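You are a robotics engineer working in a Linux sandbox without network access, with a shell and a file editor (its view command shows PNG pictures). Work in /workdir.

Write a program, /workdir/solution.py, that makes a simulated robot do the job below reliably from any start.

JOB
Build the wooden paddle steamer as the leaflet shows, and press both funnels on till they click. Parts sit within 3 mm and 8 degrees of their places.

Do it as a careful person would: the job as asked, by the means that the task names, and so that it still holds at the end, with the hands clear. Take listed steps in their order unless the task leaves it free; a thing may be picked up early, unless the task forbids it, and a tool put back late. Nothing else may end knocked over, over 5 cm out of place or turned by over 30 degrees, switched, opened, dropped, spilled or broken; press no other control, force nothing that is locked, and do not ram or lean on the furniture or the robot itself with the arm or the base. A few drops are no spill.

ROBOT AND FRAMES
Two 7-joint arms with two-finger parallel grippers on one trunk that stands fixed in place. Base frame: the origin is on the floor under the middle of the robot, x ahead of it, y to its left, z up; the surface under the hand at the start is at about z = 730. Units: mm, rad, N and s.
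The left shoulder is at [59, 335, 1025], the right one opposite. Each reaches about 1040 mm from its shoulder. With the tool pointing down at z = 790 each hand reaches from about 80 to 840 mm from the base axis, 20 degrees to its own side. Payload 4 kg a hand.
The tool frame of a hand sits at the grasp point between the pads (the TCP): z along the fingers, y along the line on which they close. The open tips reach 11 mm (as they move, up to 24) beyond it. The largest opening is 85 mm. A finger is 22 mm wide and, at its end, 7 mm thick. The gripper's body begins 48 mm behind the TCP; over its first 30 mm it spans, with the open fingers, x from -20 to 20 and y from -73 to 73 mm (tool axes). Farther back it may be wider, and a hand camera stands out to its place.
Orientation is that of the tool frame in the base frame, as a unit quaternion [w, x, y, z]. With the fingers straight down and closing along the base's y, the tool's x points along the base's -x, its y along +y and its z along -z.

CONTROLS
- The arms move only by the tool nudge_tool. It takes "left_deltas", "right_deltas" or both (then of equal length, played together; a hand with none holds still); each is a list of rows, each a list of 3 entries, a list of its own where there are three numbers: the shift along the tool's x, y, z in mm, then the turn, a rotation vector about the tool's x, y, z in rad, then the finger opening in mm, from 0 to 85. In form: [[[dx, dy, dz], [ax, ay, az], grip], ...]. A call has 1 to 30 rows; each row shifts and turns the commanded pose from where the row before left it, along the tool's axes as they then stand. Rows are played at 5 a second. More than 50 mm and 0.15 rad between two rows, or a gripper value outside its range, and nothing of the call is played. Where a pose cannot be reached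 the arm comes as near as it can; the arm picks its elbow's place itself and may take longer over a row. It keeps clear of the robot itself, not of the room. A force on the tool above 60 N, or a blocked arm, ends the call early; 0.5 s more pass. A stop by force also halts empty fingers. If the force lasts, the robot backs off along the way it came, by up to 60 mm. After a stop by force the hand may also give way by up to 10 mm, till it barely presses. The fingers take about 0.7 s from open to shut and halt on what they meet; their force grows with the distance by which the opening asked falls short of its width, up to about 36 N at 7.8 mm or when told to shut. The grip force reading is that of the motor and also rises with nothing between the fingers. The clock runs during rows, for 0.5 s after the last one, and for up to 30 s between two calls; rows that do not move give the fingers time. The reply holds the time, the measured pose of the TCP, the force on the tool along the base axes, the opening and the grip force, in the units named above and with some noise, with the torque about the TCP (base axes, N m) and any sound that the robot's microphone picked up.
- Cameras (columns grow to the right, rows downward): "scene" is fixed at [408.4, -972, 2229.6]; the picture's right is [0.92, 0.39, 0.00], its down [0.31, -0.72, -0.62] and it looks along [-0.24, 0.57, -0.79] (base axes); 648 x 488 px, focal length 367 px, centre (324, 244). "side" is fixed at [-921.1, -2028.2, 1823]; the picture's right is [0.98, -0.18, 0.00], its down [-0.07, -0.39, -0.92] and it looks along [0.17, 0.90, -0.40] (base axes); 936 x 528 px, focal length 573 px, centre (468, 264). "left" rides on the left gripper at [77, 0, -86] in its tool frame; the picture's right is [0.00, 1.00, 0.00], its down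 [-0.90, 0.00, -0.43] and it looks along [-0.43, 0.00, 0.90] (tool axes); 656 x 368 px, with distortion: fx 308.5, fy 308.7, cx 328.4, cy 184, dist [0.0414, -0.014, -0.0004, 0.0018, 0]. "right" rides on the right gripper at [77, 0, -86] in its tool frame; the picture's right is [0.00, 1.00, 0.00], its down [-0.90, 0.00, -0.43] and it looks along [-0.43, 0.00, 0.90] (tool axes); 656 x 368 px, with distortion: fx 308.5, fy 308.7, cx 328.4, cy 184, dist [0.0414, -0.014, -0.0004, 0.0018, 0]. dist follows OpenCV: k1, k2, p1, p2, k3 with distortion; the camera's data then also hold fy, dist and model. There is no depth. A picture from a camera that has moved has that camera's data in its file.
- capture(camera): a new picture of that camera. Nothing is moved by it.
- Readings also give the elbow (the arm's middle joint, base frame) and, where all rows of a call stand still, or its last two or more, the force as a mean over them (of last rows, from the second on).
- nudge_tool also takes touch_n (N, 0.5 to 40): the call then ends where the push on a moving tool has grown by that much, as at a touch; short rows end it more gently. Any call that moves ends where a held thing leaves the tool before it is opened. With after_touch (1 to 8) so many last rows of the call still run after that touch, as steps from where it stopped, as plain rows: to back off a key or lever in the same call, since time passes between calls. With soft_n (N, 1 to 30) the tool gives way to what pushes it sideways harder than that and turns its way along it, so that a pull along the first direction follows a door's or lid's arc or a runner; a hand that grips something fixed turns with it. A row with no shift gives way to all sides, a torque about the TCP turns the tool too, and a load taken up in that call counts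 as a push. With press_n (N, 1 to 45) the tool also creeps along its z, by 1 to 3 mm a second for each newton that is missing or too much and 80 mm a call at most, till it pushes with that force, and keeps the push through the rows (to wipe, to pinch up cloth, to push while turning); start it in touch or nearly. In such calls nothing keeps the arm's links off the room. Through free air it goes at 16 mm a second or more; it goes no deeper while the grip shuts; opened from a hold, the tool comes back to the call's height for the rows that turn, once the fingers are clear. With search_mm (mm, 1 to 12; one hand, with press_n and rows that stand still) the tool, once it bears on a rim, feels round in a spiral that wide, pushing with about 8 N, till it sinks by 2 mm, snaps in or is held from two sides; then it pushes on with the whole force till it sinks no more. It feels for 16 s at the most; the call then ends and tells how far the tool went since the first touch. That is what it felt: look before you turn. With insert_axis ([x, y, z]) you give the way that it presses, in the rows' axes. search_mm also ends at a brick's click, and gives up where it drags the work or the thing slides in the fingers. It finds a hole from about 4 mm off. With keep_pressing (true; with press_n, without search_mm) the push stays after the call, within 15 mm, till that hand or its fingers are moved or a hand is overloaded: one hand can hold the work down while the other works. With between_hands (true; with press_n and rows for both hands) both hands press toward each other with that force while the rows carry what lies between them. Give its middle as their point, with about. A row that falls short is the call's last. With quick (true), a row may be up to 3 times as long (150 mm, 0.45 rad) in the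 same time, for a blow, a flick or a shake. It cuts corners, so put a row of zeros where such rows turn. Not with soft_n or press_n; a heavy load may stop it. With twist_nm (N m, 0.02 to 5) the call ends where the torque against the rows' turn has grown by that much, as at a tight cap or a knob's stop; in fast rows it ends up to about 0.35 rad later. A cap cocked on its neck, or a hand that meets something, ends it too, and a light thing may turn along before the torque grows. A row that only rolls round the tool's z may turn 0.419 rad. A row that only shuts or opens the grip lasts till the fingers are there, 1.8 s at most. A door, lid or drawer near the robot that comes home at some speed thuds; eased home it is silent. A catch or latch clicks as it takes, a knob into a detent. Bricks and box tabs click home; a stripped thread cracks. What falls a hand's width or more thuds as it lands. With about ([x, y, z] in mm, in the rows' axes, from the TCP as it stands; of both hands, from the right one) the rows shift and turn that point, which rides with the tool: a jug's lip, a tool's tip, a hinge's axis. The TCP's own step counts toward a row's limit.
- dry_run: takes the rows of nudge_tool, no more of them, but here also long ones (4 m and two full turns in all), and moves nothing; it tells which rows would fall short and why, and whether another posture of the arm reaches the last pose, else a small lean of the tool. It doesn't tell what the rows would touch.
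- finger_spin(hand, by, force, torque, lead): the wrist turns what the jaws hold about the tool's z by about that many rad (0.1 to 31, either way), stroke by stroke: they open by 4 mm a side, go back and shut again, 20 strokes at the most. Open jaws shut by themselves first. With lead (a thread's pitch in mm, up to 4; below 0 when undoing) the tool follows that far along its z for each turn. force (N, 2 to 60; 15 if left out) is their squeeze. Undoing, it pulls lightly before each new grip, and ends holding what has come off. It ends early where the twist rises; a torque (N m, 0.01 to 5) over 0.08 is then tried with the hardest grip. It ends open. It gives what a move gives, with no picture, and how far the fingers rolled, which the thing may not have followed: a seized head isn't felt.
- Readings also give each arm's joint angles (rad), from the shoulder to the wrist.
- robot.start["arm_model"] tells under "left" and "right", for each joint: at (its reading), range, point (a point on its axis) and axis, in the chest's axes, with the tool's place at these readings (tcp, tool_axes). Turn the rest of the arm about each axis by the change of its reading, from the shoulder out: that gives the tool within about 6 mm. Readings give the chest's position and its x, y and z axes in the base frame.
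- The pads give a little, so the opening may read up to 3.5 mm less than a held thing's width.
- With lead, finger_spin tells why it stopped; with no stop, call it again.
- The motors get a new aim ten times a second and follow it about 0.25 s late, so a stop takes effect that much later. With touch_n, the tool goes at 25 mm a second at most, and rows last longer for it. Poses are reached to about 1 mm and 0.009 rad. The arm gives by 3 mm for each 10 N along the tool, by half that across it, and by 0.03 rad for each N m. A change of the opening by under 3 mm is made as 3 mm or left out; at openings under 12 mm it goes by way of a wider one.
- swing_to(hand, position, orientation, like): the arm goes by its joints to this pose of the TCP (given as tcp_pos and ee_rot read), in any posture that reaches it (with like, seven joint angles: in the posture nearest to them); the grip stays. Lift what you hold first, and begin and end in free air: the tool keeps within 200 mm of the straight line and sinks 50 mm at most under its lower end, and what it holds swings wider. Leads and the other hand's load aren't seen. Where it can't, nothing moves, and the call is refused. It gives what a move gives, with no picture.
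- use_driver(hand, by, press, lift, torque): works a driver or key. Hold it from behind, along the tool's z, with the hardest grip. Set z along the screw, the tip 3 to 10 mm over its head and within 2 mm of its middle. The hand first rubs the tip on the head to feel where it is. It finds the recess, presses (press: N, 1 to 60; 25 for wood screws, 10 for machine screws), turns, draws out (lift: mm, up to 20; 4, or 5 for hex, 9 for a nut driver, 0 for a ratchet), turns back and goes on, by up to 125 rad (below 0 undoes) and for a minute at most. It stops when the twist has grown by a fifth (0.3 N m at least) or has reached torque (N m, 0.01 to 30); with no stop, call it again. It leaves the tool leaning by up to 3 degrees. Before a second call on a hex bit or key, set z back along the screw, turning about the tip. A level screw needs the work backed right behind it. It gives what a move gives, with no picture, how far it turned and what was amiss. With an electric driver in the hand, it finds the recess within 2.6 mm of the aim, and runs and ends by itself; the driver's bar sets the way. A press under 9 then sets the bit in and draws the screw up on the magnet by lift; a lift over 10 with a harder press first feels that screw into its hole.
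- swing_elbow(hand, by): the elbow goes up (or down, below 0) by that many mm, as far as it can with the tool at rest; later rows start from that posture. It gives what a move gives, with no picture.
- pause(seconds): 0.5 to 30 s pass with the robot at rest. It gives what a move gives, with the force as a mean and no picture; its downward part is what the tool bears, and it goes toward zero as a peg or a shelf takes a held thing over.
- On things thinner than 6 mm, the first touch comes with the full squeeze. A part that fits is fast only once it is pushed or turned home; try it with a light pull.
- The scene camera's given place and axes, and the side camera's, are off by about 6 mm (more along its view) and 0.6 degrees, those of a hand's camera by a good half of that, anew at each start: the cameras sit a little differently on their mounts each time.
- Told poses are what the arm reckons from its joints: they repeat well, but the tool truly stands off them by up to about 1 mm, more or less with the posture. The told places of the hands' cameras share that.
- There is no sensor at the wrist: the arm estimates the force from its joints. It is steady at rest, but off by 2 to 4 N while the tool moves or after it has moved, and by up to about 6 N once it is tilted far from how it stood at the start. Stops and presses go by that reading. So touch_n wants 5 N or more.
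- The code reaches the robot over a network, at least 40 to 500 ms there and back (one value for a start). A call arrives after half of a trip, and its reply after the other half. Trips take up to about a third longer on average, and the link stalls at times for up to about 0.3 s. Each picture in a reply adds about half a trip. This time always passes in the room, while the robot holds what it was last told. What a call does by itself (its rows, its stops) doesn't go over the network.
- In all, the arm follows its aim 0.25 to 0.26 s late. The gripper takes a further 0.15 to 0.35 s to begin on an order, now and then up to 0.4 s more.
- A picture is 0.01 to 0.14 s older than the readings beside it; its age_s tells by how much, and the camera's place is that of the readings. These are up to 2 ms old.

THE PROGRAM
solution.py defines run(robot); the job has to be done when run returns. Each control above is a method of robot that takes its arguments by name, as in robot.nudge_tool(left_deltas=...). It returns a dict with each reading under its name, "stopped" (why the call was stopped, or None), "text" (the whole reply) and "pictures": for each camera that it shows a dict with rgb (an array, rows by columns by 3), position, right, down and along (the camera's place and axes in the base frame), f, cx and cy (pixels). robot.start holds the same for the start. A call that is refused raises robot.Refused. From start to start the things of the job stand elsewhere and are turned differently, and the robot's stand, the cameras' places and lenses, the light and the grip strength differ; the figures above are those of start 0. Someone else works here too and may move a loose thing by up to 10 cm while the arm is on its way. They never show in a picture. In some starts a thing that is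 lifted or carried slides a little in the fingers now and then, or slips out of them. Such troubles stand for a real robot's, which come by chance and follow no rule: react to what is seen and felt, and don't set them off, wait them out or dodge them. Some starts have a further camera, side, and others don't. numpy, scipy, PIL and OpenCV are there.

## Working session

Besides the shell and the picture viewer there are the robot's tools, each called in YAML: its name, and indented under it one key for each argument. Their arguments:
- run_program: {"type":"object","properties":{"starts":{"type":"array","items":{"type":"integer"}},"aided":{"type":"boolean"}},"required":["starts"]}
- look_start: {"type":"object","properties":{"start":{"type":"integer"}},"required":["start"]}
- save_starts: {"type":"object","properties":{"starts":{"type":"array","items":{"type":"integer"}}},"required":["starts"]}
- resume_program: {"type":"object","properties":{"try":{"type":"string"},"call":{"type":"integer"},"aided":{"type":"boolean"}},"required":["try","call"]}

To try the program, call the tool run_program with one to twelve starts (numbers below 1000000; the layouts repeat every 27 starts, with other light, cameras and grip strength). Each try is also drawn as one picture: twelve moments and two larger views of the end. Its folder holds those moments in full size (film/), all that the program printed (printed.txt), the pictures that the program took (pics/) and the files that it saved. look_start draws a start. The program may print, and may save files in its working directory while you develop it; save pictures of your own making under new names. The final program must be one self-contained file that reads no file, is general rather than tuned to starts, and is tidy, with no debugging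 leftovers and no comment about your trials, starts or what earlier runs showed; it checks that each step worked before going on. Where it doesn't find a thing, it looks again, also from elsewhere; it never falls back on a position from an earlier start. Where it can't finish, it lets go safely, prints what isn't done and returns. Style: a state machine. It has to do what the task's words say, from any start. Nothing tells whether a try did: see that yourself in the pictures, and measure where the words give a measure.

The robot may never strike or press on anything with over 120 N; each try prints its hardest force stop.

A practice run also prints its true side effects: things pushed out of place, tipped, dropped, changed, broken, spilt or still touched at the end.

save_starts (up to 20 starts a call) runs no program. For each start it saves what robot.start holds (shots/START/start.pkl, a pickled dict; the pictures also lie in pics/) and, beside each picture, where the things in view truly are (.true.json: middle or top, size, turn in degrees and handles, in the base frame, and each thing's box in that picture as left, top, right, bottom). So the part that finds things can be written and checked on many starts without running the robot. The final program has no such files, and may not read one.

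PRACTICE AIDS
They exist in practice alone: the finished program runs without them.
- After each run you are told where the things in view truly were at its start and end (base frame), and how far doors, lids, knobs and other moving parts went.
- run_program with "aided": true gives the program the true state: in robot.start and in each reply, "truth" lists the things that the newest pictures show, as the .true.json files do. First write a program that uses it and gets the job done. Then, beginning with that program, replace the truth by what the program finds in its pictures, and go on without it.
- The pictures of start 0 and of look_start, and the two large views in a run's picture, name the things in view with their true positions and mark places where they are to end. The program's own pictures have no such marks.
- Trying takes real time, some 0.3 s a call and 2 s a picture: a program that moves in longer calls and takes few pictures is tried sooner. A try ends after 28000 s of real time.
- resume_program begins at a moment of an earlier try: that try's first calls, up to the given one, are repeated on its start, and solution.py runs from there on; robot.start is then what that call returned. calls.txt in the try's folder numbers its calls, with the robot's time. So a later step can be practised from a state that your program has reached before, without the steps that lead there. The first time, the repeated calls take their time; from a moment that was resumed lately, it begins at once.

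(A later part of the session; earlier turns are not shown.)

```bash
cd /workdir && ls && wc -l src/*.py && cat src/a_geom.py src/b_models.py
```

```text
build.py
cache.py
cache12.pkl
cal5.pkl
cal5b.pkl
calls.py
dev.py
ex1.py
ex2.py
ex3.py
ex4.py
id1.py
id2.py
id3.py
id4.py
id5.py
id6.py
id7.py
id8.py
ident.py
lay.py
lg.py
lib0.py
o2.py
o3.py
o4.py
o5.py
old_geom.py
old_view.py
pic.py
pics
rep.py
rundir.py
runs
shots
show.py
solution.py
src
src_v1
start0
sub.py
t1.py
t2.py
t3.py
t4.py
t5.py
t6.py
t7.py
tools.py
v
  231 src/a_geom.py
  215 src/b_models.py
  277 src/c_view.py
  226 src/d_plan.py
  100 src/e_arm.py
  152 src/e_scene.py
  365 src/f_job.py
   60 src/z_dev.py
 1626 total
from functools import cached_property, lru_cache
from itertools import product

import cv2
import numpy as np
from scipy.spatial import ConvexHull
from scipy.spatial.transform import Rotation

# ---------------------------------------------------------------- geometry

EX, EY, EZ = np.eye(3)


def rot(v):
    return Rotation.from_rotvec(np.asarray(v, float)).as_matrix()


def rotvec(R):
    return Rotation.from_matrix(R).as_rotvec()


def unit(v):
    v = np.asarray(v, float)
    return v / (np.linalg.norm(v, axis=-1, keepdims=True) + 1e-12)


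def frame(p=(0, 0, 0), R=None):
    T = np.eye(4)
    T[:3, 3] = p
    if R is not None:
        T[:3, :3] = R
    return T


def planar(x, y, z, yaw):
    return frame((x, y, z), rot(EZ * yaw))


def inv(T):
    return frame(-T[:3, :3].T @ T[:3, 3], T[:3, :3].T)


def apply(T, P):
    return np.asarray(P, float) @ T[:3, :3].T + T[:3, 3]


def shifted(T, d):
    return frame(T[:3, 3] + d, T[:3, :3])


def twisted(T, d, about=None):
    """T shifted by d[:3] and turned by d[3:] about a point, in the outer frame's axes."""
    about = T[:3, 3] if about is None else about
    R = rot(d[3:])
    return frame(R @ (T[:3, 3] - about) + about + d[:3], R @ T[:3, :3])


def yaw_of(T):
    return np.arctan2(T[1, 0], T[0, 0])


def wrapped(a):
    return (a + np.pi) % (2 * np.pi) - np.pi


def apart(A, B):
    """Distance and angle between two poses."""
    return np.linalg.norm(A[:3, 3] - B[:3, 3]), np.linalg.norm(rotvec(A[:3, :3].T @ B[:3, :3]))


def angle(a, b):
    return np.arccos(np.clip(unit(a) @ unit(b), -1, 1))


def circle(r, x=0.0, y=0.0, n=24):
    a = np.arange(n) * 2 * np.pi / n
    r = r * 2 / (1 + np.cos(np.pi / n))
    return np.c_[x + r * np.cos(a), y + r * np.sin(a)]


def oblong(x0, x1, y0, y1):
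    return np.array([(x0, y0), (x1, y0), (x1, y1), (x0, y1)], float)


def square(h, x=0.0, y=0.0):
    return oblong(x - h, x + h, y - h, y + h)


def mirrored(half):
    """An outline from its half-widths, given as (x, y) from stern to bow."""
    half = np.array(half, float)
    return np.vstack([half * (1, -1), half[::-1]])


def at(outline, z):
    return np.c_[outline, np.full(len(outline), float(z))]


class Shape:
    """A rigid thing: convex solids, and the edges that a camera may see on it."""

    def __init__(self, spacing=2.5, grain=1.8, skin=0.25):
        self.spacing, self.grain, self.skin = spacing, grain, skin
        self.solids = []
        self.faces = []
        self.marks = []
        self.lines = []

    def loft(self, rings, colours, edges=True, cap=None):
        """Add a convex solid through rings of corners, with a colour for each band."""
        rings = [np.asarray(r, float) for r in rings]
        if isinstance(colours, str):
            colours = [colours] * (len(rings) - 1)
        corners = np.vstack(rings)
        middle = corners.mean(0)
        planes = ConvexHull(corners).equations
        planes = planes[np.unique(planes.round(3), axis=0, return_index=True)[1]]
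        self.solids.append((corners, planes, middle, np.linalg.norm(corners - middle, axis=1).max()))

        def face(poly, colour):
            n = unit(np.cross(poly - poly.mean(0), np.roll(poly, -1, 0) - poly.mean(0)).sum(0))
            n = n if n @ (poly.mean(0) - middle) > 0 else -n
            self.faces.append((poly, n, colour))
            return n, colour

        count = len(rings[0])
        bands = [[face(rings[0], colours[0])] * count]
        for a, b, colour in zip(rings, rings[1:], colours):
            bands.append([face(np.array([a[i - 1], a[i], b[i], b[i - 1]]), colour) for i in range(count)])
        bands.append([face(rings[-1], cap or colours[-1])] * count)
        if edges:
            for k, ring in enumerate(rings):
                for i in range(count):
                    self._line(ring[i - 1], ring[i], bands[k][i], bands[k + 1][i])
                    if k:
                        self._line(rings[k - 1][i], ring[i], bands[k][i], bands[k][(i + 1) % count])
        return self

    def _line(self, a, b, one, other):
        self.lines.append((a, b, one[0], other[0], one[1] != other[1]))

    def prism(self, outline, z0, z1, colour, **more):
        return self.loft([at(outline, z0), at(outline, z1)], colour, **more)

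    def turned(self, profile, colours, x=0.0, y=0.0, n=24, **more):
        return self.loft([at(circle(r, x, y, n), z) for r, z in profile], colours, **more)

    def mark(self, poly, normal, colour, edges=True):
        """Add a painted patch or the mouth of a hole."""
        poly, normal = np.asarray(poly, float), np.asarray(normal, float)
        self.marks.append((poly, normal))
        self.faces.append((poly + 0.05 * normal, normal, colour))
        if edges:
            self.lines += [(poly[i - 1], poly[i], normal, normal, True) for i in range(len(poly))]
        return self

    def done(self):
        """Lay points along the edges."""
        self.corners = np.vstack([s[0] for s in self.solids])
        self.middle = (self.corners.min(0) + self.corners.max(0)) / 2
        self.radius = np.linalg.norm(self.corners - self.middle, axis=1).max()
        a, b, n1, n2, painted = map(np.array, zip(*self.lines))
        length = np.linalg.norm(b - a, axis=1)
        counts = np.maximum(1, np.round(length / self.spacing)).astype(int)
        k = np.repeat(np.arange(len(a)), counts)
        t = np.concatenate([(np.arange(c) + 0.5) / c for c in counts])[:, None]
        self.points = a[k] * (1 - t) + b[k] * t
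        self.tangents, self.n1, self.n2, self.painted = unit(b - a)[k], n1[k], n2[k], painted[k]
        self.sharp = self.painted | ((self.n1 * self.n2).sum(1) < 0.5)
        self.weights = np.minimum(1, length / counts / self.spacing)[k]
        return self

    @cached_property
    def buried(self):
        """Which edge points lie inside a solid, or in the joint between two."""
        return self.holds(self.points + 0.3 * self.n1) & self.holds(self.points + 0.3 * self.n2)

    def holds(self, P, depth=0.0):
        """Which points lie inside, by more than this depth."""
        inside = np.zeros(len(P), bool)
        for _, planes, _, _ in self.solids:
            inside |= (P @ planes[:, :3].T + planes[:, 3] < -depth).all(1)
        return inside

    @cached_property
    def surface(self):
        """Points all over the outside, about one grain apart."""
        found = []
        for poly, _, _ in self.faces:
            for i in range(1, len(poly) - 1):
                a, b, c = poly[0], poly[i], poly[i + 1]
                steps = [int(np.linalg.norm(d) / self.grain * 1.5) + 2 for d in (c - b, max(b - a, c - a, key=np.linalg.norm))]
                u, v = (g.reshape(-1, 1) for g in np.meshgrid(*(np.linspace(0, 1, n) for n in steps)))
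                found.append(a + v * (b - a + u * (c - b)))
        P = np.vstack([self.corners] + found)
        return P[np.unique(np.round(P / self.grain), axis=0, return_index=True)[1]]

    @cached_property
    def paint(self):
        """Evenly spread points on the outside, with their normals and colours."""
        random = np.random.default_rng(0)
        tiles = [(poly[[0, i, i + 1]], normal, colour) for poly, normal, colour in self.faces if colour
                 for i in range(1, len(poly) - 1)]
        corners, normals, colours = map(np.array, zip(*tiles))
        area = np.linalg.norm(np.cross(corners[:, 1] - corners[:, 0], corners[:, 2] - corners[:, 0]), axis=1)
        k = random.choice(len(area), 700, p=area / area.sum())
        P = np.einsum("ij,ijk->ik", random.dirichlet((1, 1, 1), len(k)), corners[k])
        covered = self.holds(P + 0.3 * normals[k])
        for poly, normal in self.marks:
            side = np.cross(np.roll(poly, -1, 0) - poly, P[:, None] - poly) @ normal
            covered |= (abs((P - poly[0]) @ normal + 0.5) < 0.52) & ((side > 0).all(1) | (side < 0).all(1))
        k, P = k[~covered], P[~covered]
        return P, normals[k], np.array([list(COLOURS).index(c) for c in colours[k]])

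    def hides(self, eye, P):
        """Which points lie behind or inside this shape, seen from eye (all in its own frame)."""
        hidden = np.zeros(len(P), bool)
        D = P - eye
        DD = (D * D).sum(1)
        for _, planes, middle, radius in self.solids:
            t = np.clip(D @ (middle - eye) / DD, 0, 1)
            miss = np.linalg.norm(eye - middle + D * t[:, None], axis=1)
            near = np.flatnonzero(~hidden & (miss < radius + 2 * abs(self.skin)))
            if len(near):
                start = planes[:, :3] @ eye + planes[:, 3] + self.skin
                slope = D[near] @ planes[:, :3].T
                t = -start / np.where(abs(slope) < 1e-9, 1e-9, slope)
                enter = np.where(slope < 0, t, 0).max(1)
                leave = np.where(slope >= 0, t, 1).min(1)
                hidden[near] = enter < np.minimum(leave, 1)
        return hidden


# ---------------------------------------------------------------- the hand and the kit

TABLE = 730.0
BOARD_THICKNESS = 9.0
DECK = 52.0
HOLDER_HEIGHT = 22.0
PAD_LENGTH, PAD_WIDTH = 36.5, 22.0
FULL_OPENING = 85.0


def tip_reach(opening):
    """How far the finger tips stand beyond the TCP; the linkage swings them forward as they shut."""
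    return np.sqrt(57.5 ** 2 - (opening / 2 - 5.7) ** 2) - 33.4


@lru_cache(maxsize=None)
def hand_shape(opening):
    """The gripper, its camera and the wrist in the tool frame, at a whole number of millimetres."""
    half, tip = opening / 2, tip_reach(opening)
    crank = np.radians(-7 + 46 * (1 - opening / FULL_OPENING))
    knuckle = np.array([30.6 + 31.7 * np.cos(crank), -83.5 + 31.7 * np.sin(crank)])
    joint, heel = np.array([half + 7.5, tip - 43.5]), np.array([half + 25.5, tip - 50.5])
    shape = Shape(1.5, grain=4.0, skin=-1.2)

    def plate(side, thickness, outline):
        outline = np.asarray(outline, float)
        outline = outline[ConvexHull(outline).vertices] * (side, 1)
        shape.loft([np.c_[np.full(len(outline), x), outline] for x in (-thickness, thickness)], "black", edges=False)

    def link(*ends):
        return np.vstack([circle(r, *end, n=8) for end, r in ends])

    for side in (-1, 1):
        plate(side, 11, oblong(half, half + 7, tip - PAD_LENGTH, tip))
        plate(side, 8, oblong(half + 7, half + 13, tip - 40, tip - 6))
        plate(side, 15, link((joint, 7), (heel, 6.5)))
        plate(side, 14, link((heel, 6.5), (knuckle, 8)))
        plate(side, 14, link((joint, 6), ((13.2, -77.5), 7)))
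        plate(side, 20, link((0.6 * joint + 0.4 * np.array([13.2, -77.5]), 6), ((13.2, -77.5), 7)))
        plate(side, 8, link(((30.6, -83.5), 8), (knuckle, 8)))
        strip = oblong(side * (half + 1.3), side * (half + 6.6), tip - 36.0, tip - 2.2)
        shape.mark(np.c_[np.full(4, 11.0), strip], EX, "white")
    plate(1, 15, [(-20, -48), (20, -48), (42, -80), (38, -100), (-38, -100), (-42, -80)])
    shape.turned([(38, -98), (38, -140)], "black", n=12, edges=False)
    shape.turned([(42, -140), (46, -240)], "white", n=12, edges=False)
    shape.prism(oblong(-57, -30, -19, 19), -117, -78, "black", edges=False)
    shape.prism(oblong(33, 83, -48, 48), -160, -137, "white", edges=False)
    shape.done()
    in_sight = list(shape.solids)
    shape.prism(oblong(60, 100, -17, 17), -113, -80, "black", edges=False)
    shape.solids = in_sight
    return shape


def hull_shape():
    shape = Shape(3.0)
    deck = mirrored([(-200.2, 12.4), (-196.3, 22.2), (-186.5, 31.1), (-168.1, 38.3), (-137.8, 41.3), (87.2, 41.3),
                     (120, 37.3), (155.3, 27.2), (182.2, 14.3), (200.2, 2.4)])
    shape.prism(oblong(-205, 205, -60, 60), 0, 10, "brown", edges=False)
    shape.loft([at(deck * (0.94, 0.8), 10), at(deck, DECK)], "black", edges=False)
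    shape.mark(at(deck, DECK), EZ, "deck")

    def pin(x, y, radius, height):
        profile = [(radius, DECK), (radius, DECK + height - 1.7), (radius - 1.2, DECK + height)]
        shape.turned(profile, "wood", x, y, n=12)

    for side in (-1, 1):
        sponson = np.array([(-61.7, 41.2), (61.7, 41.2), (43.4, 69.4), (-43.4, 69.4)]) * (1, side)
        shape.prism(sponson, DECK - 6, DECK, "black", edges=False).mark(at(sponson, DECK + 0.06), EZ, "black")
        for x in (-20, 20):
            pin(x, 58 * side, 3.0, 9)
    for x, radius, height in ((-139, 2.9, 9), (-111, 2.9, 9), (-58, 3.85, 62), (-16, 3.85, 62), (160, 2.9, 11.5)):
        pin(x, 0, radius, height)
    shape.loft([at(square(h, 52), DECK + z) for h, z in ((4, 0), (4, 54.2), (2.8, 56))], "wood")
    for x in (-180, 120):
        shape.mark(at(circle(2.85, x, 0, 12), DECK + 0.06), EZ, "black")
    return shape.done()


def plank_shape(half_length, half_width, height, colour):
    """The saloon and the sun deck: square aft, rounded forward, with holes for the three posts."""
    nose = [(half_length - 18.7 * (1 - np.sin(t)), half_width * np.cos(t)) for t in np.linspace(0, 1.55, 9)]
    shape = Shape().prism(mirrored([(-half_length, half_width)] + nose), 0, height, colour)
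    for z, normal in ((0, -EZ), (height, EZ)):
        for hole in (circle(3.95, -61, 0, 16), circle(3.95, -19, 0, 16), square(4.1, 49)):
            shape.mark(at(hole, z), normal, "black")
    return shape


def saloon_shape():
    shape = plank_shape(85.2, 25.2, 30, "white")
    for i, side in product(range(9), (-1, 1)):
        window = oblong(-75.2, -66.7, 12.9, 22.4) + (15.48 * i, 0)
        shape.mark(np.insert(window, 1, 25.2 * side, axis=1), side * EY, "black")
    return shape.done()


def funnel_shape():
    shape = Shape(2.0).turned([(13, z) for z in (0, 44, 50, 61.9)], ["yellow", "red", "black"], n=32)
    return shape.mark(at(circle(4.2, n=12), 0), -EZ, "black").done()


def wheelhouse_shape():
    shape = Shape(2.0).prism(square(18.1), 0, 28.3, "white").prism(square(20), 28.3, 31.6, "green")
    for quarter, i in product(range(4), (-1, 0, 1)):
        R = rot(EZ * quarter * np.pi / 2)
        window = oblong(-3.1, 3.1, 13.2, 21.6) + (11.05 * i, 0)
        shape.mark(np.insert(window, 0, 18.1, axis=1) @ R.T, R @ EX, "black")
    return shape.mark(at(square(4.2), 0), -EZ, "black").done()


def paddle_box_shape():
    arc = np.linspace(0, np.pi, 13)
    arch = np.vstack([(37.8, 0), np.c_[37.8 * np.cos(arc), 5.9 + 32.1 * np.sin(arc)], (-37.8, 0)])
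    shape = Shape(2.0).loft([np.insert(arch, 1, y, axis=1) for y in (-10.9, 10.9)], "black")
    for side in (-1, 1):
        ray = np.insert(oblong(-1.2, 1.2, 9.45, 29.4), 1, 11.35 * side, axis=1)
        for turn in np.arange(-4, 5) * np.pi / 10:
            shape.mark(ray @ rot(EY * turn).T * (1, 1, 0.91) + 5.45 * EZ, side * EY, "white")
        sun = np.maximum(circle(6.5, 0, 6.25, 14), (-7, 2))
        shape.mark(np.insert(sun, 1, 11.45 * side, axis=1), side * EY, "yellow")
    return shape.done()


def lifeboat_shape():
    half = [(0, 11.85), (9.3, 11.1), (17.1, 9.25), (23.3, 6.85), (27.9, 4.2), (30.8, 0.3)]
    outline = mirrored([(-x, y) for x, y in half[:0:-1]] + half)
    shape = Shape(2.0).loft([at(outline * 0.952, 0), at(outline, 18)], "orange")
    for x in (-11.05, 11.05):
        shape.mark(at(oblong(x - 1.33, x + 1.33, -10.7, 10.7), 18.65), EZ, "white")
    return shape.done()


def capstan_shape():
    shape = Shape(1.5)
    for radius, z0, z1 in ((8.95, 0, 3), (6.8, 3, 17.5), (9, 17.5, 20.4)):
        shape.turned([(radius, z0), (radius, z1)], "green")
    return shape.mark(at(circle(3, n=12), 0), -EZ, "black").done()


def staff_shape(foot, head, height):
    """A pole on a collar, with a peg under it. The origin is where the collar bears on the deck."""
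    shape = Shape(2.0, grain=1.5).turned([(1.9, -14), (2.8, -12.5), (2.8, 0)], "wood", n=12)
    return shape.turned([(6.9, 0), (6.9, 18)], "wood").turned([(foot, 18), (head, height)], "wood", n=12)


def mast_shape():
    return staff_shape(3.3, 2.8, 105).turned([(8.1, 63), (8.1, 76.5)], "white").done()


def flagstaff_shape():
    flag = [[(-2.2, y, 44.5), (-2.2, y, 60.2), (-24, y, 52.4)] for y in (-0.9, 0.9)]
    return staff_shape(2.2, 2, 62.2).loft(flag, "red").done()


def leaflet_shape():
    """The leaflet on its stand; the origin is the middle of its lower edge, and it leans along y."""
    face = np.array([(-211, 0, 3), (211, 0, 3), (211, 152, 266), (-211, 152, 266)], float)
    foot, normal = np.vstack([face[:2], face[1::-1] + 0.35 * (face[2] - face[1])]), unit((0, -263, 152))
    shape = Shape(6.0, grain=3.0).loft([face, face + (0, 5, -3)], [None], edges=False)
    shape.lines += [(foot[i - 1], foot[i], normal, normal, True) for i in range(3)]
    return shape.mark(foot, normal, "white", edges=False).done()


def patch(across, width, span, heights, within=np.inf):
    """Where the pads may bear: the axis they close along, the width there and points midway between them."""
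    along = np.cross(across, EZ)
    grid = product(np.arange(-span, span + 0.1, 2.0), np.arange(heights[0], heights[1] + 0.1, 1.0))
    return across, width, np.array([u * along + z * EZ for u, z in grid if np.hypot(u, z) <= within])


ON_SIDE, ON_END, UPSIDE_DOWN = rot(EX * np.pi / 2), rot(EY * np.pi / 2), rot(EX * np.pi)


class Kind:
    """A sort of thing: its shape, the number of turns about z that leave it alike (0 if round),
    where it may be gripped, how deep it goes onto its pins and how it can lie when not upright."""

    def __init__(self, name, shape, fold, patches=(), depth=0.0, lies=()):
        self.name, self.shape, self.fold, self.patches, self.depth, self.lies = name, shape, fold, patches, depth, lies
        self.turns = [rot(EZ * a) for a in np.arange(fold or 24) * 2 * np.pi / (fold or 24)]
        self.stuck = -shape.corners[:, 2].min()

    def tip_heights(self, low, high):
        """Where the finger tips may end beside a patch that spans these heights."""
        return np.unique(np.clip(high - np.array([34, 27, 21, 17, 13, 10]), max(low - 2, 1.8), None))


HULL = Kind("hull", hull_shape(), 1)
BOARD = Kind("board", Shape(8.0, grain=2.0).prism(oblong(-380, 380, -162.5, 162.5), -BOARD_THICKNESS, 0, "blue").done(), 2)
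LEAFLET_STAND = Kind("leaflet", leaflet_shape(), 1)
HOLDER = Kind("mast holder", Shape().prism(oblong(-52, 52, -21, 21), 0, HOLDER_HEIGHT, "wood").done(), 2)
SALOON = Kind("saloon block", saloon_shape(), 1, [patch(EY, 50, 42, (1, 29))], 62)
SUN_DECK = Kind("sun deck", plank_shape(91, 28.1, 10, "teak").done(), 1, [patch(EY, 56, 42, (1, 10))], 32)
FUNNEL = Kind("funnel", funnel_shape(), 0, [patch(EY, 26, 0, (1, 61))], 22)
WHEELHOUSE = Kind("wheelhouse", wheelhouse_shape(), 4, [patch(EY, 40, 18, (29, 31))], 16)
PADDLE_BOX = Kind("paddle box", paddle_box_shape(), 2, [patch(EY, 22, 22, (2, 37), 37), patch(EX, 76, 10, (1, 6))], 9)
LIFEBOAT = Kind("lifeboat", lifeboat_shape(), 2, [patch(EY, 24, 6, (6, 18))], 9)
CAPSTAN = Kind("capstan", capstan_shape(), 0, [patch(EY, 18, 0, (1, 20))], 11.5)
MAST = Kind("mast", mast_shape(), 0, [patch(EY, 16, 0, (63, 77)), patch(EY, 14, 0, (1, 18))], 14)
FLAGSTAFF = Kind("flagstaff", flagstaff_shape(), 1,
                 [patch(rot(EZ * a) @ EY, 14, 0, (1, 18)) for a in np.radians((0, 20, -20, 40, -40))], 14)

# The leaflet's steps 2 to 8: what goes where, in the hull's frame (x to the bow, z up from the board).
STEPS = [
    [(SALOON, (3, 0, DECK))],
    [(SUN_DECK, (3, 0, DECK + 30))],
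    [(FUNNEL, (-58, 0, DECK + 40)), (FUNNEL, (-16, 0, DECK + 40))],
    [(WHEELHOUSE, (52, 0, DECK + 40))],
    [(PADDLE_BOX, (0, 58, DECK)), (PADDLE_BOX, (0, -58, DECK))],
    [(CAPSTAN, (160, 0, DECK)), (LIFEBOAT, (-125, 0, DECK))],
    [(MAST, (120, 0, DECK)), (FLAGSTAFF, (-180, 0, DECK))],
]
```

```bash
cd /workdir && cat src/c_view.py src/d_plan.py
```

```text
# ---------------------------------------------------------------- pictures

# Each paint against the board's blue: mean and spread of log(red/green), log(blue/green) and log brightness.
COLOURS = {
    "blue": ((0.0, 0.0, 0.0), (0.07, 0.06, 0.4)),
    "white": ((0.21, -0.23, 0.55), (0.06, 0.06, 0.33)),
    "black": ((0.21, -0.18, -0.75), (0.09, 0.07, 0.42)),
    "deck": ((0.3, -0.49, 0.5), (0.06, 0.08, 0.28)),
    "brown": ((0.53, -0.43, -0.5), (0.1, 0.08, 0.33)),
    "wood": ((0.48, -0.71, 0.08), (0.08, 0.1, 0.38)),
    "teak": ((0.5, -0.69, 0.08), (0.08, 0.1, 0.4)),
    "yellow": ((0.46, -1.03, -0.05), (0.08, 0.16, 0.38)),
    "red": ((1.05, -0.48, -0.2), (0.25, 0.16, 0.38)),
    "green": ((-0.22, -0.38, -0.05), (0.13, 0.07, 0.48)),
    "orange": ((0.75, -0.8, -0.05), (0.2, 0.12, 0.45)),
}
TINTS, TINT_SPREADS = (np.array(column, np.float32) for column in zip(*COLOURS.values()))


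def likeness(tints, colour):
    """From 0 to 1, how well tints fit the paints with these numbers."""
    return 1 / (1 + ((((tints - TINTS[colour]) / TINT_SPREADS[colour]) ** 2).sum(-1) / 6) ** 3)


def camera_frame(picture):
    axes = np.array([picture["right"], picture["down"], picture["along"]]).T
    return frame(picture["position"], Rotation.from_matrix(axes).as_matrix())


class View:
    """One picture of a hand camera, freed of distortion, with the pose of the hand that took it."""

    def __init__(self, picture, arm):
        self.arm, self.hand = arm, hand_shape(min(round(arm.width), round(FULL_OPENING)))
        self.tool = camera_frame(picture) @ inv(arm.told_mount)
        self.focal = np.array([picture["f"], picture.get("fy", picture["f"])], float)
        self.centre = np.array([picture["cx"], picture["cy"]], float)
        raw = np.asarray(picture["rgb"], np.float32)
        self.size = raw.shape[1::-1]
        lens = np.array([[self.focal[0], 0, self.centre[0]], [0, self.focal[1], self.centre[1]], [0, 0, 1]])
        u, v = cv2.initUndistortRectifyMap(lens, np.array(picture.get("dist", np.zeros(5)), float), None, lens,
                                           self.size, cv2.CV_32FC1)
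        self.rgb = cv2.GaussianBlur(cv2.remap(raw, u, v, cv2.INTER_CUBIC, borderMode=cv2.BORDER_REPLICATE), (0, 0), 0.6)
        self.valid = (u > 3) & (v > 3) & (u < self.size[0] - 4) & (v < self.size[1] - 4)
        self.valid[[0, -1]] = self.valid[:, [0, -1]] = False
        logs = np.log(np.maximum(self.rgb, 0) + 10)
        tints = np.dstack([logs[..., 0] - logs[..., 1], logs[..., 2] - logs[..., 1], logs.mean(2)])
        board = (tints[..., 1] - tints[..., 0] > 0.16) & (tints[..., 1] > 0.07) & (tints[..., 2] > 4)
        if board.mean() > 0.02:
            arm.board_tint = np.median(tints[board], axis=0)
        self.tints = (tints - arm.board_tint).astype(np.float32)

    @property
    def camera(self):
        return self.tool @ self.arm.mount

    def pixels(self, C):
        """Pixels of points in the camera's frame."""
        return C[..., :2] / np.maximum(C[..., 2:], 1e-3) * self.focal + self.centre

    def project(self, P):
        return self.pixels(apply(inv(self.camera), P))

    def cells(self, uv):
        """Rows and columns of pixels; what lies outside the picture goes to its border, which is not valid."""
        return tuple((np.clip(uv[..., i], 0, self.size[i] - 1) + 0.5).astype(int) for i in (1, 0))

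    def in_sight(self, P, others):
        """Which points are in the picture and hidden neither by the hand nor by the others."""
        seen = self.valid[self.cells(self.project(P))]
        eye = self.camera[:3, 3]
        for shape, pose in [(self.hand, self.tool)] + list(others):
            k = np.flatnonzero(seen)
            into = inv(pose)
            seen[k] = ~shape.hides(apply(into, eye), apply(into, P[k]))
        return seen

    def edges(self, shape, T, others=()):
        """Numbers of the shape's edge points that are in plain sight."""
        sight = unit(apply(inv(T), self.camera[:3, 3]) - shape.points)
        a, b = (sight * shape.n1).sum(1), (sight * shape.n2).sum(1)
        k = np.flatnonzero((a * b < 0) | (shape.sharp & (a > 0.12) & (b > 0.12)))
        if shape is self.hand:
            return k
        return k[self.in_sight(apply(T, shape.points[k]), [(shape, T)] + list(others))]

    def measure(self, shape, T, k, reach):
        """For edge points: their places, the pixels they move across their edge for 1 mm along each base
        axis, how many pixels off the picture's nearest edge lies, and how much that edge counts."""
        camera = self.camera
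        P = apply(T, shape.points[k])
        C = apply(inv(camera), P)
        uv = self.pixels(C)
        along = unit(self.project(P + 0.1 * shape.tangents[k] @ T[:3, :3].T) - uv)
        normal = along[:, ::-1] * (1, -1)
        g = normal * self.focal / C[:, 2:]
        pull = np.c_[g, -(g * C[:, :2]).sum(1) / C[:, 2]] @ camera[:3, :3].T

        steps = np.arange(-reach - 1.5, reach + 1.6, 0.5)
        line = uv[:, None] + normal[:, None] * steps[:, None]
        profile = 0
        for side in (-1, 0, 1):
            q = (line + side * along[:, None]).astype(np.float32)
            profile = profile + cv2.remap(self.rgb, q[..., 0], q[..., 1], cv2.INTER_CUBIC,
                                          borderMode=cv2.BORDER_REPLICATE) / 3
        level = profile[:, 2:].mean(2) + profile[:, :-2].mean(2)
        slope = np.linalg.norm(profile[:, 2:] - profile[:, :-2], axis=2) * np.sqrt(200 / (abs(level) + 50))
        before, middle, after = slope[:, :-2], slope[:, 1:-1], slope[:, 2:]
        merit = ((middle >= before) & (middle > after)) * np.minimum(middle, 50)
        best = (merit * np.exp(-0.5 * (steps[2:-2] / (0.7 * reach)) ** 2)).argmax(1)
        pick = np.arange(len(k)), best
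        bend = np.minimum(before[pick] - 2 * middle[pick] + after[pick], -1e-6)
        offset = steps[2:-2][best] + np.clip(0.25 * (before[pick] - after[pick]) / bend, -0.5, 0.5)
        return P, pull, offset, np.clip((merit[pick] - 6) / 20, 0, 1)

    def cover(self, things):
        """The pixels that these shapes cover, at their poses."""
        mask = np.zeros(self.valid.shape, np.uint8)
        for shape, pose in things:
            into = inv(self.camera) @ pose
            for corners, *_ in shape.solids:
                C = apply(into, corners)
                if C[:, 2].min() > 5:
                    outline = np.clip(self.pixels(C), -5000, 5000).round().astype(np.int32)
                    cv2.fillConvexPoly(mask, cv2.convexHull(outline), 1)
        return cv2.dilate(mask, np.ones((5, 5), np.uint8)) > 0

    @cached_property
    def grain(self):
        """The direction of the edges, as doubled angles, with a length of up to 1."""
        gx, gy = (cv2.Sobel(self.rgb, -1, *order, scale=0.125) for order in ((1, 0), (0, 1)))
        field = np.dstack([(gy * gy - gx * gx).sum(2), -2 * (gx * gy).sum(2)])
        field *= 100 / (abs(self.rgb.mean(2, keepdims=True)) + 25)
        length = np.linalg.norm(field, axis=2, keepdims=True) + 1e-3
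        return field / length * np.clip((np.sqrt(length) - 6) / 14, 0, 1)


def edge_weights(shape, k, offset, strength, reach):
    return shape.weights[k] * strength / (1 + (offset / (0.25 * reach)) ** 2) / 1.5


def fit(shape, T, views, others, spread, reaches=(6, 4, 3, 2, 2), axes=np.eye(3), about=None):
    """Lay the shape's edges onto those of the pictures. spread is how far T may be off, in shifts along and
    turns about the given axes. Returns the pose and the covariance of its shift and turn in the base frame."""
    about = apply(T, shape.middle) if about is None else about
    both = np.kron(np.eye(2), axes)
    prior = both @ np.diag(np.asarray(spread, float) ** -2) @ both.T
    change, pose = np.zeros(6), T
    for i, reach in enumerate(reaches):
        if i % 2 == 0:
            seen = [view.edges(shape, pose, others) for view in views]
        A, b = prior.copy(), -prior @ change
        for view, k in zip(views, seen):
            if len(k):
                P, pull, offset, strength = view.measure(shape, pose, k, reach)
                J = np.c_[pull, np.cross(P - about - change[:3], pull)]
                weight = edge_weights(shape, k, offset, strength, reach)
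                A, b = A + J.T @ (J * weight[:, None]), b + J.T @ (weight * offset)
        change = change + np.linalg.solve(A, b)
        pose = twisted(T, change, about)
    return pose, np.linalg.inv(A)


def agreement(shape, T, view, others):
    """How well the picture bears a pose out, from 0 to 1, and the share of the shape that it shows."""
    P, normals, colours = shape.paint
    sight = unit(apply(inv(T), view.camera[:3, 3]) - P)
    weight = np.maximum((sight * normals).sum(1), 0)
    facing = np.flatnonzero((weight > 0.1) & ~shape.hides(apply(inv(T), view.camera[:3, 3]), P))
    seen = facing[view.in_sight(apply(T, P[facing]), others)]
    k = view.edges(shape, T, others)
    if len(seen) < 5 or len(k) < 5:
        return 0.0, 0.0
    tints = view.tints[view.cells(view.project(apply(T, P[seen])))]
    painted = np.average(likeness(tints, colours[seen]), weights=weight[seen])
    _, _, offset, strength = view.measure(shape, T, k, 2)
    sight = apply(inv(T), view.camera[:3, 3]) - shape.points[k]
    plain = ((sight * shape.n1[k]).sum(1) * (sight * shape.n2[k]).sum(1) < 0) | shape.painted[k]
    outlined = np.average((abs(offset) < 1.0) * strength, weights=shape.weights[k] * (0.2 + plain))
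    return painted * outlined, weight[seen].sum() / weight[facing].sum()


def resting(shape, R, x, y, floor):
    """The pose in which the shape, turned by R, has its middle over (x, y) and rests at this height."""
    middle = R @ shape.middle
    return frame((x - middle[0], y - middle[1], floor - (shape.corners @ R[2]).min()), R)


def guesses(view, shape, attitudes, spots, step, taken, count):
    """The poses, out of these attitudes on these spots, that best fit the picture's colours and edges."""
    camera = view.camera
    into = inv(camera)
    C = apply(into, spots + EZ * min(shape.radius, 25) / 2)
    free = (view.valid & ~view.cover([(view.hand, view.tool)] + taken)).astype(np.float32)
    inside = (C[:, 2] > 40) & (abs(view.pixels(C) - view.centre) < np.array(view.size) / 2 + 30).all(1)
    if not inside.any():
        return []
    spots, C = spots[inside], C[inside]
    blur = max(1.0, 0.45 * step * view.focal[0] / np.median(C[:, 2]))
    P, normals, colours = (a[:90] for a in shape.paint)
    used, colours = np.unique(colours, return_inverse=True)
    painted = np.stack([cv2.GaussianBlur(likeness(view.tints, c) * free, (0, 0), blur) for c in used], -1)
    grain = cv2.GaussianBlur(view.grain * free[..., None], (0, 0), blur) * (0.6 + 0.7 * blur)
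    reach = int(0.3 * min(shape.radius, 60) * view.focal[0] / np.median(C[:, 2])) * 2 + 1
    spots = spots[cv2.dilate(painted.max(2), np.ones((reach, reach)))[view.cells(view.pixels(C))] > 0.4]
    if not len(spots):
        return []
    k = np.random.default_rng(0).permutation(np.flatnonzero(~shape.buried))
    k = np.r_[k[shape.sharp[k]][:110], k[~shape.sharp[k]][:110]]
    share = np.where(shape.sharp[k], shape.weights[shape.sharp].sum() / max(shape.sharp[k].sum(), 1),
                     shape.weights[~shape.sharp].sum() / max((~shape.sharp[k]).sum(), 1)).astype(np.float32)
    origins = apply(into, spots).astype(np.float32)
    scores = np.zeros((len(attitudes), len(spots)))
    for i, R in enumerate(attitudes):
        pose = frame(R=into[:3, :3]) @ resting(shape, R, 0, 0, 0)

        def turned(vectors):
            return (vectors @ pose[:3, :3].T).astype(np.float32)

        def facing(points, directions):
            return -(origins @ turned(directions).T + (points * turned(directions)).sum(1))

        def mean(values, weights, cells):
            seen = free[cells] * weights
            return (values * seen).sum(1) / (0.7 * seen.sum(1) + 0.3 * weights.sum(1) + 1e-6)

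        points = apply(pose, P).astype(np.float32)
        cells = view.cells(view.pixels(origins[:, None] + points))
        colour = mean(painted[cells + (colours,)], np.maximum(facing(points, normals), 0), cells)
        points, tangents = apply(pose, shape.points[k]).astype(np.float32), turned(shape.tangents[k])
        a, b = facing(points, shape.n1[k]), facing(points, shape.n2[k])
        C = origins[:, None] + points
        cells = view.cells(view.pixels(C))
        dx, dy = (tangents[:, j] - C[..., j] / C[..., 2] * tangents[:, 2] for j in (0, 1))
        field = grain[cells]
        along = (field[..., 0] * (dx * dx - dy * dy) + field[..., 1] * 2 * dx * dy) / (dx * dx + dy * dy + 1e-6)
        outline = mean(np.minimum(along, 0.8), share * ((a * b < 0) + 0.5 * (shape.sharp[k] & (a > 0) & (b > 0))), cells)
        scores[i] = colour * (outline + 0.05)
    found = []
    while len(found) < count and scores.max() > 0.03:
        i, j = np.unravel_index(scores.argmax(), scores.shape)
        found.append(resting(shape, attitudes[i], *spots[j]))
        alike = np.array([np.trace(R.T @ attitudes[i]) > 2.8 for R in attitudes])
        distance = np.linalg.norm(spots - spots[j], axis=1)
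        scores[np.ix_(alike, distance < 3 * step)] = 0
        scores[:, distance < shape.radius / 2] *= 0.8
    return found


def calibrate(arm, views, shape, T):
    """Find how the camera truly sits on the hand, from pictures of one thing and of the finger pads.
    Returns the thing's pose."""
    loose = np.array([8, 8, 8, 0.04, 0.04, 0.04])
    wobble = np.diag([0.4, 0.4, 0.4, 0.001, 0.001, 0.001]) ** 2
    pad_error = np.diag([0.5, 0.2, 0.5, 0.01, 0.02, 0.01]) ** 2
    for reaches in ((10, 7, 5, 3, 2), (4, 3, 2), (2, 2)):
        A = np.diag(1 / np.r_[20, 20, 20, 0.003, 0.003, 0.1, 5, 5, 5, 0.02, 0.02, 0.02] ** 2)
        b = np.zeros(12)
        b[3:5] = -A[3, 3] * rotvec(T[:3, :3] @ rot(-EZ * yaw_of(T)))[:2]
        for view in views:
            R = view.tool[:3, :3]
            both = np.kron(np.eye(2), R)
            for thing, pose, own, error in ((shape, T, 1, wobble),
                                            (view.hand, view.tool, 0, len(views) * both @ pad_error @ both.T)):
                about = apply(pose, thing.middle) if own else pose[:3, 3]
                seen, spread = fit(thing, pose, [view], [], loose, reaches, about=about)
                change = np.r_[apply(seen @ inv(pose), about) - about, rotvec(seen[:3, :3] @ pose[:3, :3].T)]
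                lever = np.cross(R.T, about - view.tool[:3, 3]).T
                J = np.c_[own * np.eye(6), -np.block([[R, lever], [0 * R, R]])]
                weight = np.linalg.inv(spread + error)
                A, b = A + J.T @ weight @ J, b + J.T @ weight @ change
        step = np.linalg.solve(A, b)
        T = twisted(T, step[:6], apply(T, shape.middle))
        arm.mount = twisted(arm.mount, step[6:], np.zeros(3))
    return T


# ---------------------------------------------------------------- reach, room and grips

WRIST_TO_TCP = 309.5
STRETCH = 729.0
SPIN_RANGE = np.radians(150)
FINGERS_DOWN = np.diag([1.0, -1.0, -1.0])
LIFT_OFF = 16.0
HOVER = 7.0


def attitude(spin, lean=(0, 0, 0)):
    """Tool axes: fingers down with the camera toward the bearing spin, then leant by a rotation vector."""
    return rot(lean) @ rot(EZ * spin) @ FINGERS_DOWN


def spin_and_lean(R):
    lean = unit(np.cross(-EZ, R[:, 2])) * angle(-EZ, R[:, 2])
    return yaw_of(rot(-lean) @ R), lean


def bearing(arm, T):
    """Of the wrist, seen from the shoulder."""
    x, y, _ = T[:3, 3] - WRIST_TO_TCP * T[:3, 2] - arm.shoulder
    return np.arctan2(y, x)


def spin_of(arm, T):
    """The spin at a pose, counted the way that the arm's last joint can turn to it."""
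    return bearing(arm, T) + wrapped(spin_and_lean(T[:3, :3])[0] - bearing(arm, T))


def strain(arm, poses, rise):
    """A price for working at each of these poses and up to rise above it; infinite where out of reach."""
    fingers = poses[:, :3, 2]
    wrist = poses[:, :3, 3] - WRIST_TO_TCP * fingers - arm.shoulder
    stretch = np.maximum(np.linalg.norm(wrist, axis=1), np.linalg.norm(wrist + rise * EZ, axis=1))
    outward = unit(wrist * (1, 1, 0))
    sides = poses[:, :3, 0] - fingers * poses[:, 2:3, 0] / (poses[:, 2:3, 2] - 1)
    spin = abs(wrapped(np.arctan2(sides[:, 1], sides[:, 0]) - np.arctan2(wrist[:, 1], wrist[:, 0])))
    kink = np.arccos(np.clip((stretch ** 2 + 314.4 ** 2 - 420.8 ** 2) / (2 * stretch * 314.4), -1, 1))
    dip = kink - np.arcsin(np.clip(wrist[:, 2] / stretch, -1, 1))
    forearm = outward * np.cos(dip)[:, None] - EZ * np.sin(dip)[:, None]
    bend = np.arccos(np.clip((forearm * fingers).sum(1), -1, 1))
    price = (np.maximum(stretch - 705, 0) / 18) ** 2 + np.maximum(spin - 1.7, 0) + 4 * np.maximum(0.6 - bend, 0)
    return np.where((stretch < STRETCH) & (spin < SPIN_RANGE) & (bend > 0.25) & (bend < 1.95), price, np.inf)


def within_reach(arm, T):
    """The pose, with the hand leant about its TCP as far as the arm's length demands."""
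    ray = T[:3, 3] - arm.shoulder
    far = np.linalg.norm(ray)
    most = np.arccos(np.clip((far ** 2 + WRIST_TO_TCP ** 2 - STRETCH ** 2) / (2 * far * WRIST_TO_TCP), -1, 1))
    excess = max(angle(T[:3, 2], ray) - most, 0)
    return twisted(T, np.r_[0, 0, 0, excess * unit(np.cross(T[:3, 2], ray))])


class Terrain:
    """The height of all that stands on a square of the table, grown sideways by some margins."""

    def __init__(self, things, middle, half, cell, margins):
        self.corner, self.cell, self.count = np.asarray(middle[:2]) - half, cell, int(2 * half / cell)
        self.margins = np.array(margins, np.float32)
        height = np.full((self.count, self.count), TABLE, np.float32)
        for shape, pose in things:
            P = apply(pose, shape.surface)
            P = P[(abs(P[:, :2] - middle[:2]) < half).all(1)]
            np.maximum.at(height, self.cells(P), P[:, 2])
        height = cv2.morphologyEx(height, cv2.MORPH_CLOSE, np.ones((3, 3)))
        sizes = [2 * round(margin / cell) + 1 for margin in margins]
        self.layers = np.dstack([cv2.dilate(height, cv2.getStructuringElement(cv2.MORPH_ELLIPSE, (n, n))) for n in sizes])

    def cells(self, P):
        return tuple(np.clip((P[..., i] - self.corner[i]) / self.cell, 0, self.count - 1).astype(int) for i in (0, 1))

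    def gaps(self, P):
        """How high the points stand over the terrain, for each margin."""
        return P[..., 2:] - self.layers[self.cells(P)]

    def room(self, P):
        """How many of the margins a cloud of points keeps; its lowest points may come close to the ground."""
        slack = 1.2 + 0.25 * (P[..., 2:] - P[..., 2:].min(-2, keepdims=True))
        return (self.gaps(P) >= np.minimum(self.margins, slack)).all(-2).sum(-1)


def underside(P, cell=2.5):
    """The lowest of the points over each small square."""
    P = P[np.argsort(P[:, 2])]
    key = np.round(P[:, :2] / cell).astype(int) @ (1, 4096)
    return P[np.unique(key, return_index=True)[1]]


def route(arm, start, goal, terrain, body, margin):
    """Poses from start to goal that keep the points of body (tool frame) over the terrain and stay low."""
    (spin, lean), (_, lean_to) = spin_and_lean(start[:3, :3]), spin_and_lean(goal[:3, :3])
    spin = arm.spin + wrapped(spin - arm.spin) if start is arm.pose else spin_of(arm, start)
    turn = spin_of(arm, goal) - spin
    way = goal[:3, 3] - start[:3, 3]
    count = 2 + int(max(np.linalg.norm(way) / 15, abs(turn) / 0.1, np.linalg.norm(lean_to - lean) / 0.06))
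    line = [frame(start[:3, 3] + t * way, attitude(spin + t * turn, lean + t * (lean_to - lean)))
            for t in np.linspace(0, 1, count)]
    level = np.array([T[2, 3] for T in line])

    def raised(T, height):
        return within_reach(arm, shifted(T, EZ * (height - T[2, 3])))

    for _ in range(3):
        level = level + [max(0, margin - terrain.gaps(apply(raised(T, z), body)).min()) for T, z in zip(line, level)]
        level = np.minimum(np.maximum.accumulate(level), np.maximum.accumulate(level[::-1])[::-1])
    level = np.max([level, np.r_[level[1:], 0], np.r_[0, level[:-1]]], axis=0)
    up = [raised(start, z) for z in np.arange(start[2, 3], level[0], 20)[1:]]
    down = [raised(goal, z) for z in np.arange(goal[2, 3], level[-1], 20)[::-1]]
    return up + [raised(T, z) for T, z in zip(line, level)] + down


class Grip:
    """One way to hold a part: the tool's pose in the part's frame, the width held and a price."""

    def __init__(self, tool, width, price):
        self.tool, self.width, self.price = tool, width, price
        self.undersides = {}

    def hand(self, opening, up):
        """The points of the hand that may meet something, in the part's frame, whose axis up is vertical."""
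        key = opening, tuple(np.round(up, 1))
        if key not in self.undersides:
            level = rot(unit(np.cross(up, EZ) + 1e-6 * EX) * angle(up, EZ))
            points = underside(apply(frame(R=level) @ self.tool, hand_shape(opening).surface))
            self.undersides[key] = (points @ level).astype(np.float32)
        return self.undersides[key]


@lru_cache(maxsize=None)
def grips(kind):
    """Ways to hold a part so that the pads bear well on it and the rest of the hand keeps off it."""
    found = []
    body = kind.shape.surface[::5]
    for (across, width, points), side, pitch in product(kind.patches, (1, -1), np.radians(np.arange(-48, 49, 8))):
        if side < 0 and kind.fold != 1:
            continue
        fingers = rot(side * across * pitch) @ -EZ
        R = np.column_stack([np.cross(side * across, fingers), side * across, fingers])
        along = np.cross(across, EZ)
        span, low, high = (points @ along).max(), points[:, 2].min(), points[:, 2].max()
        for offset, height in product(np.linspace(-span, span, 7 if span > 9 else 1), kind.tip_heights(low, high)):
            tip = (offset + 8 * fingers @ along) * along + (height + 11 * abs(np.sin(pitch))) * EZ
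            local = (points - tip) @ R
            borne = points[(abs(local[:, 0]) <= PAD_WIDTH / 2) & (local[:, 2] <= 0) & (local[:, 2] >= -PAD_LENGTH)]
            tool = frame(tip - tip_reach(width) * fingers, R)
            if len(borne) < 6 or hand_shape(width).holds(apply(inv(tool), body), 1.5).any():
                continue
            spread = np.sqrt(borne.var(0).sum())
            off_centre = abs((borne.mean(0) - kind.shape.middle) @ along)
            found.append(Grip(tool, width, (pitch / 0.5) ** 2 + (6 / spread) ** 2 + (off_centre / 16) ** 2))
    return sorted(found, key=lambda grip: grip.price)


ROOM_MARGINS = (1.5, 3, 5, 8)
ROOM_PRICES = np.array([np.inf, 5, 1.8, 0.6, 0])


class Plan:
    """Which arm takes a part how, with which openings, and the pose in which the part is put down."""

    def __init__(self, price, arm, grip, part, turn, opening, goal, release):
        self.price, self.arm, self.grip, self.part, self.turn = price, arm, grip, part, frame(R=turn)
        self.opening, self.goal, self.release = opening, goal, release

    @property
    def take(self):
        return self.part.pose @ self.turn @ self.grip.tool

    @property
    def put(self):
        return self.goal @ self.grip.tool


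def stance_prices(arms, grip, poses, terrain, own, gaps, rise):
    """For a part at each of these poses: each arm's price for the grip, and the best opening round it."""
    tools = poses @ grip.tool
    prices = np.array([strain(arm, tools, rise) for arm in arms])
    rooms = np.full((len(gaps), len(poses)), np.inf)
    openings = np.minimum(grip.width + 2 * np.array(list(gaps)), FULL_OPENING).round().astype(int)
    k = np.flatnonzero(np.isfinite(prices).any(0))

    def room(ground, opening, k):
        R, p = poses[k, :3, :3].astype(np.float32), poses[k, None, :3, 3].astype(np.float32)
        return ground.room(grip.hand(opening, poses[k[0], 2, :3]) @ R.transpose(0, 2, 1) + p)

    if len(k):
        shut = room(terrain, grip.width, k)
        k, shut = k[shut > 0], shut[shut > 0]
    for i, (opening, extra) in enumerate(zip(openings, gaps.values())):
        if len(k) and room(own, opening, k[:1])[0]:
            rooms[i, k] = ROOM_PRICES[np.minimum(shut, room(terrain, opening, k))] + extra
    return prices + rooms.min(0), openings[rooms.argmin(0)]


def plans(arms, part, goal, around, rise):
    """Ways to move a part from where it is to the goal, the best first."""
    kind, ends = part.kind, []
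    for pose, gaps, height in ((part.pose, {8: 0, 4.5: 0.8}, LIFT_OFF + kind.stuck), (goal, {5: 0, 2.5: 0.5}, rise)):
        terrain = Terrain(around, pose[:3, 3], 300, 1.0, ROOM_MARGINS)
        gap = terrain.gaps(apply(pose, kind.shape.corners[kind.shape.corners[:, 2] >= 0]))[:, 0].min()
        pose = shifted(pose, -EZ * gap * (abs(gap) < 3))
        poses = np.array([pose @ frame(R=R) for R in kind.turns])
        own = Terrain([(kind.shape, shifted(pose, 200 * EZ))], pose[:3, 3], 150, 1.0, (1,))
        own.layers -= 200
        ends.append((poses, terrain, own, gaps, height))
    found = []
    for grip in grips(kind):
        if found and grip.price > min(plan.price for plan in found) + 1:
            break
        taking, openings = stance_prices(arms, grip, *ends[0])
        if not np.isfinite(taking).any():
            continue
        putting, releases = stance_prices(arms, grip, *ends[1])
        bearings = [np.arctan2(*(poses @ grip.tool)[:, 1::-1, 1].T) for poses, *_ in ends]
        turning = 0.3 * abs(wrapped(bearings[0][:, None] - bearings[1]))
        for arm, take, put in zip(arms, taking, putting):
            total = grip.price + take[:, None] + put + turning
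            i, j = np.unravel_index(total.argmin(), total.shape)
            if np.isfinite(total[i, j]):
                found.append(Plan(total[i, j], arm, grip, part, kind.turns[i], openings[i], ends[1][0][j], releases[j]))
    return sorted(found, key=lambda plan: plan.price)
```

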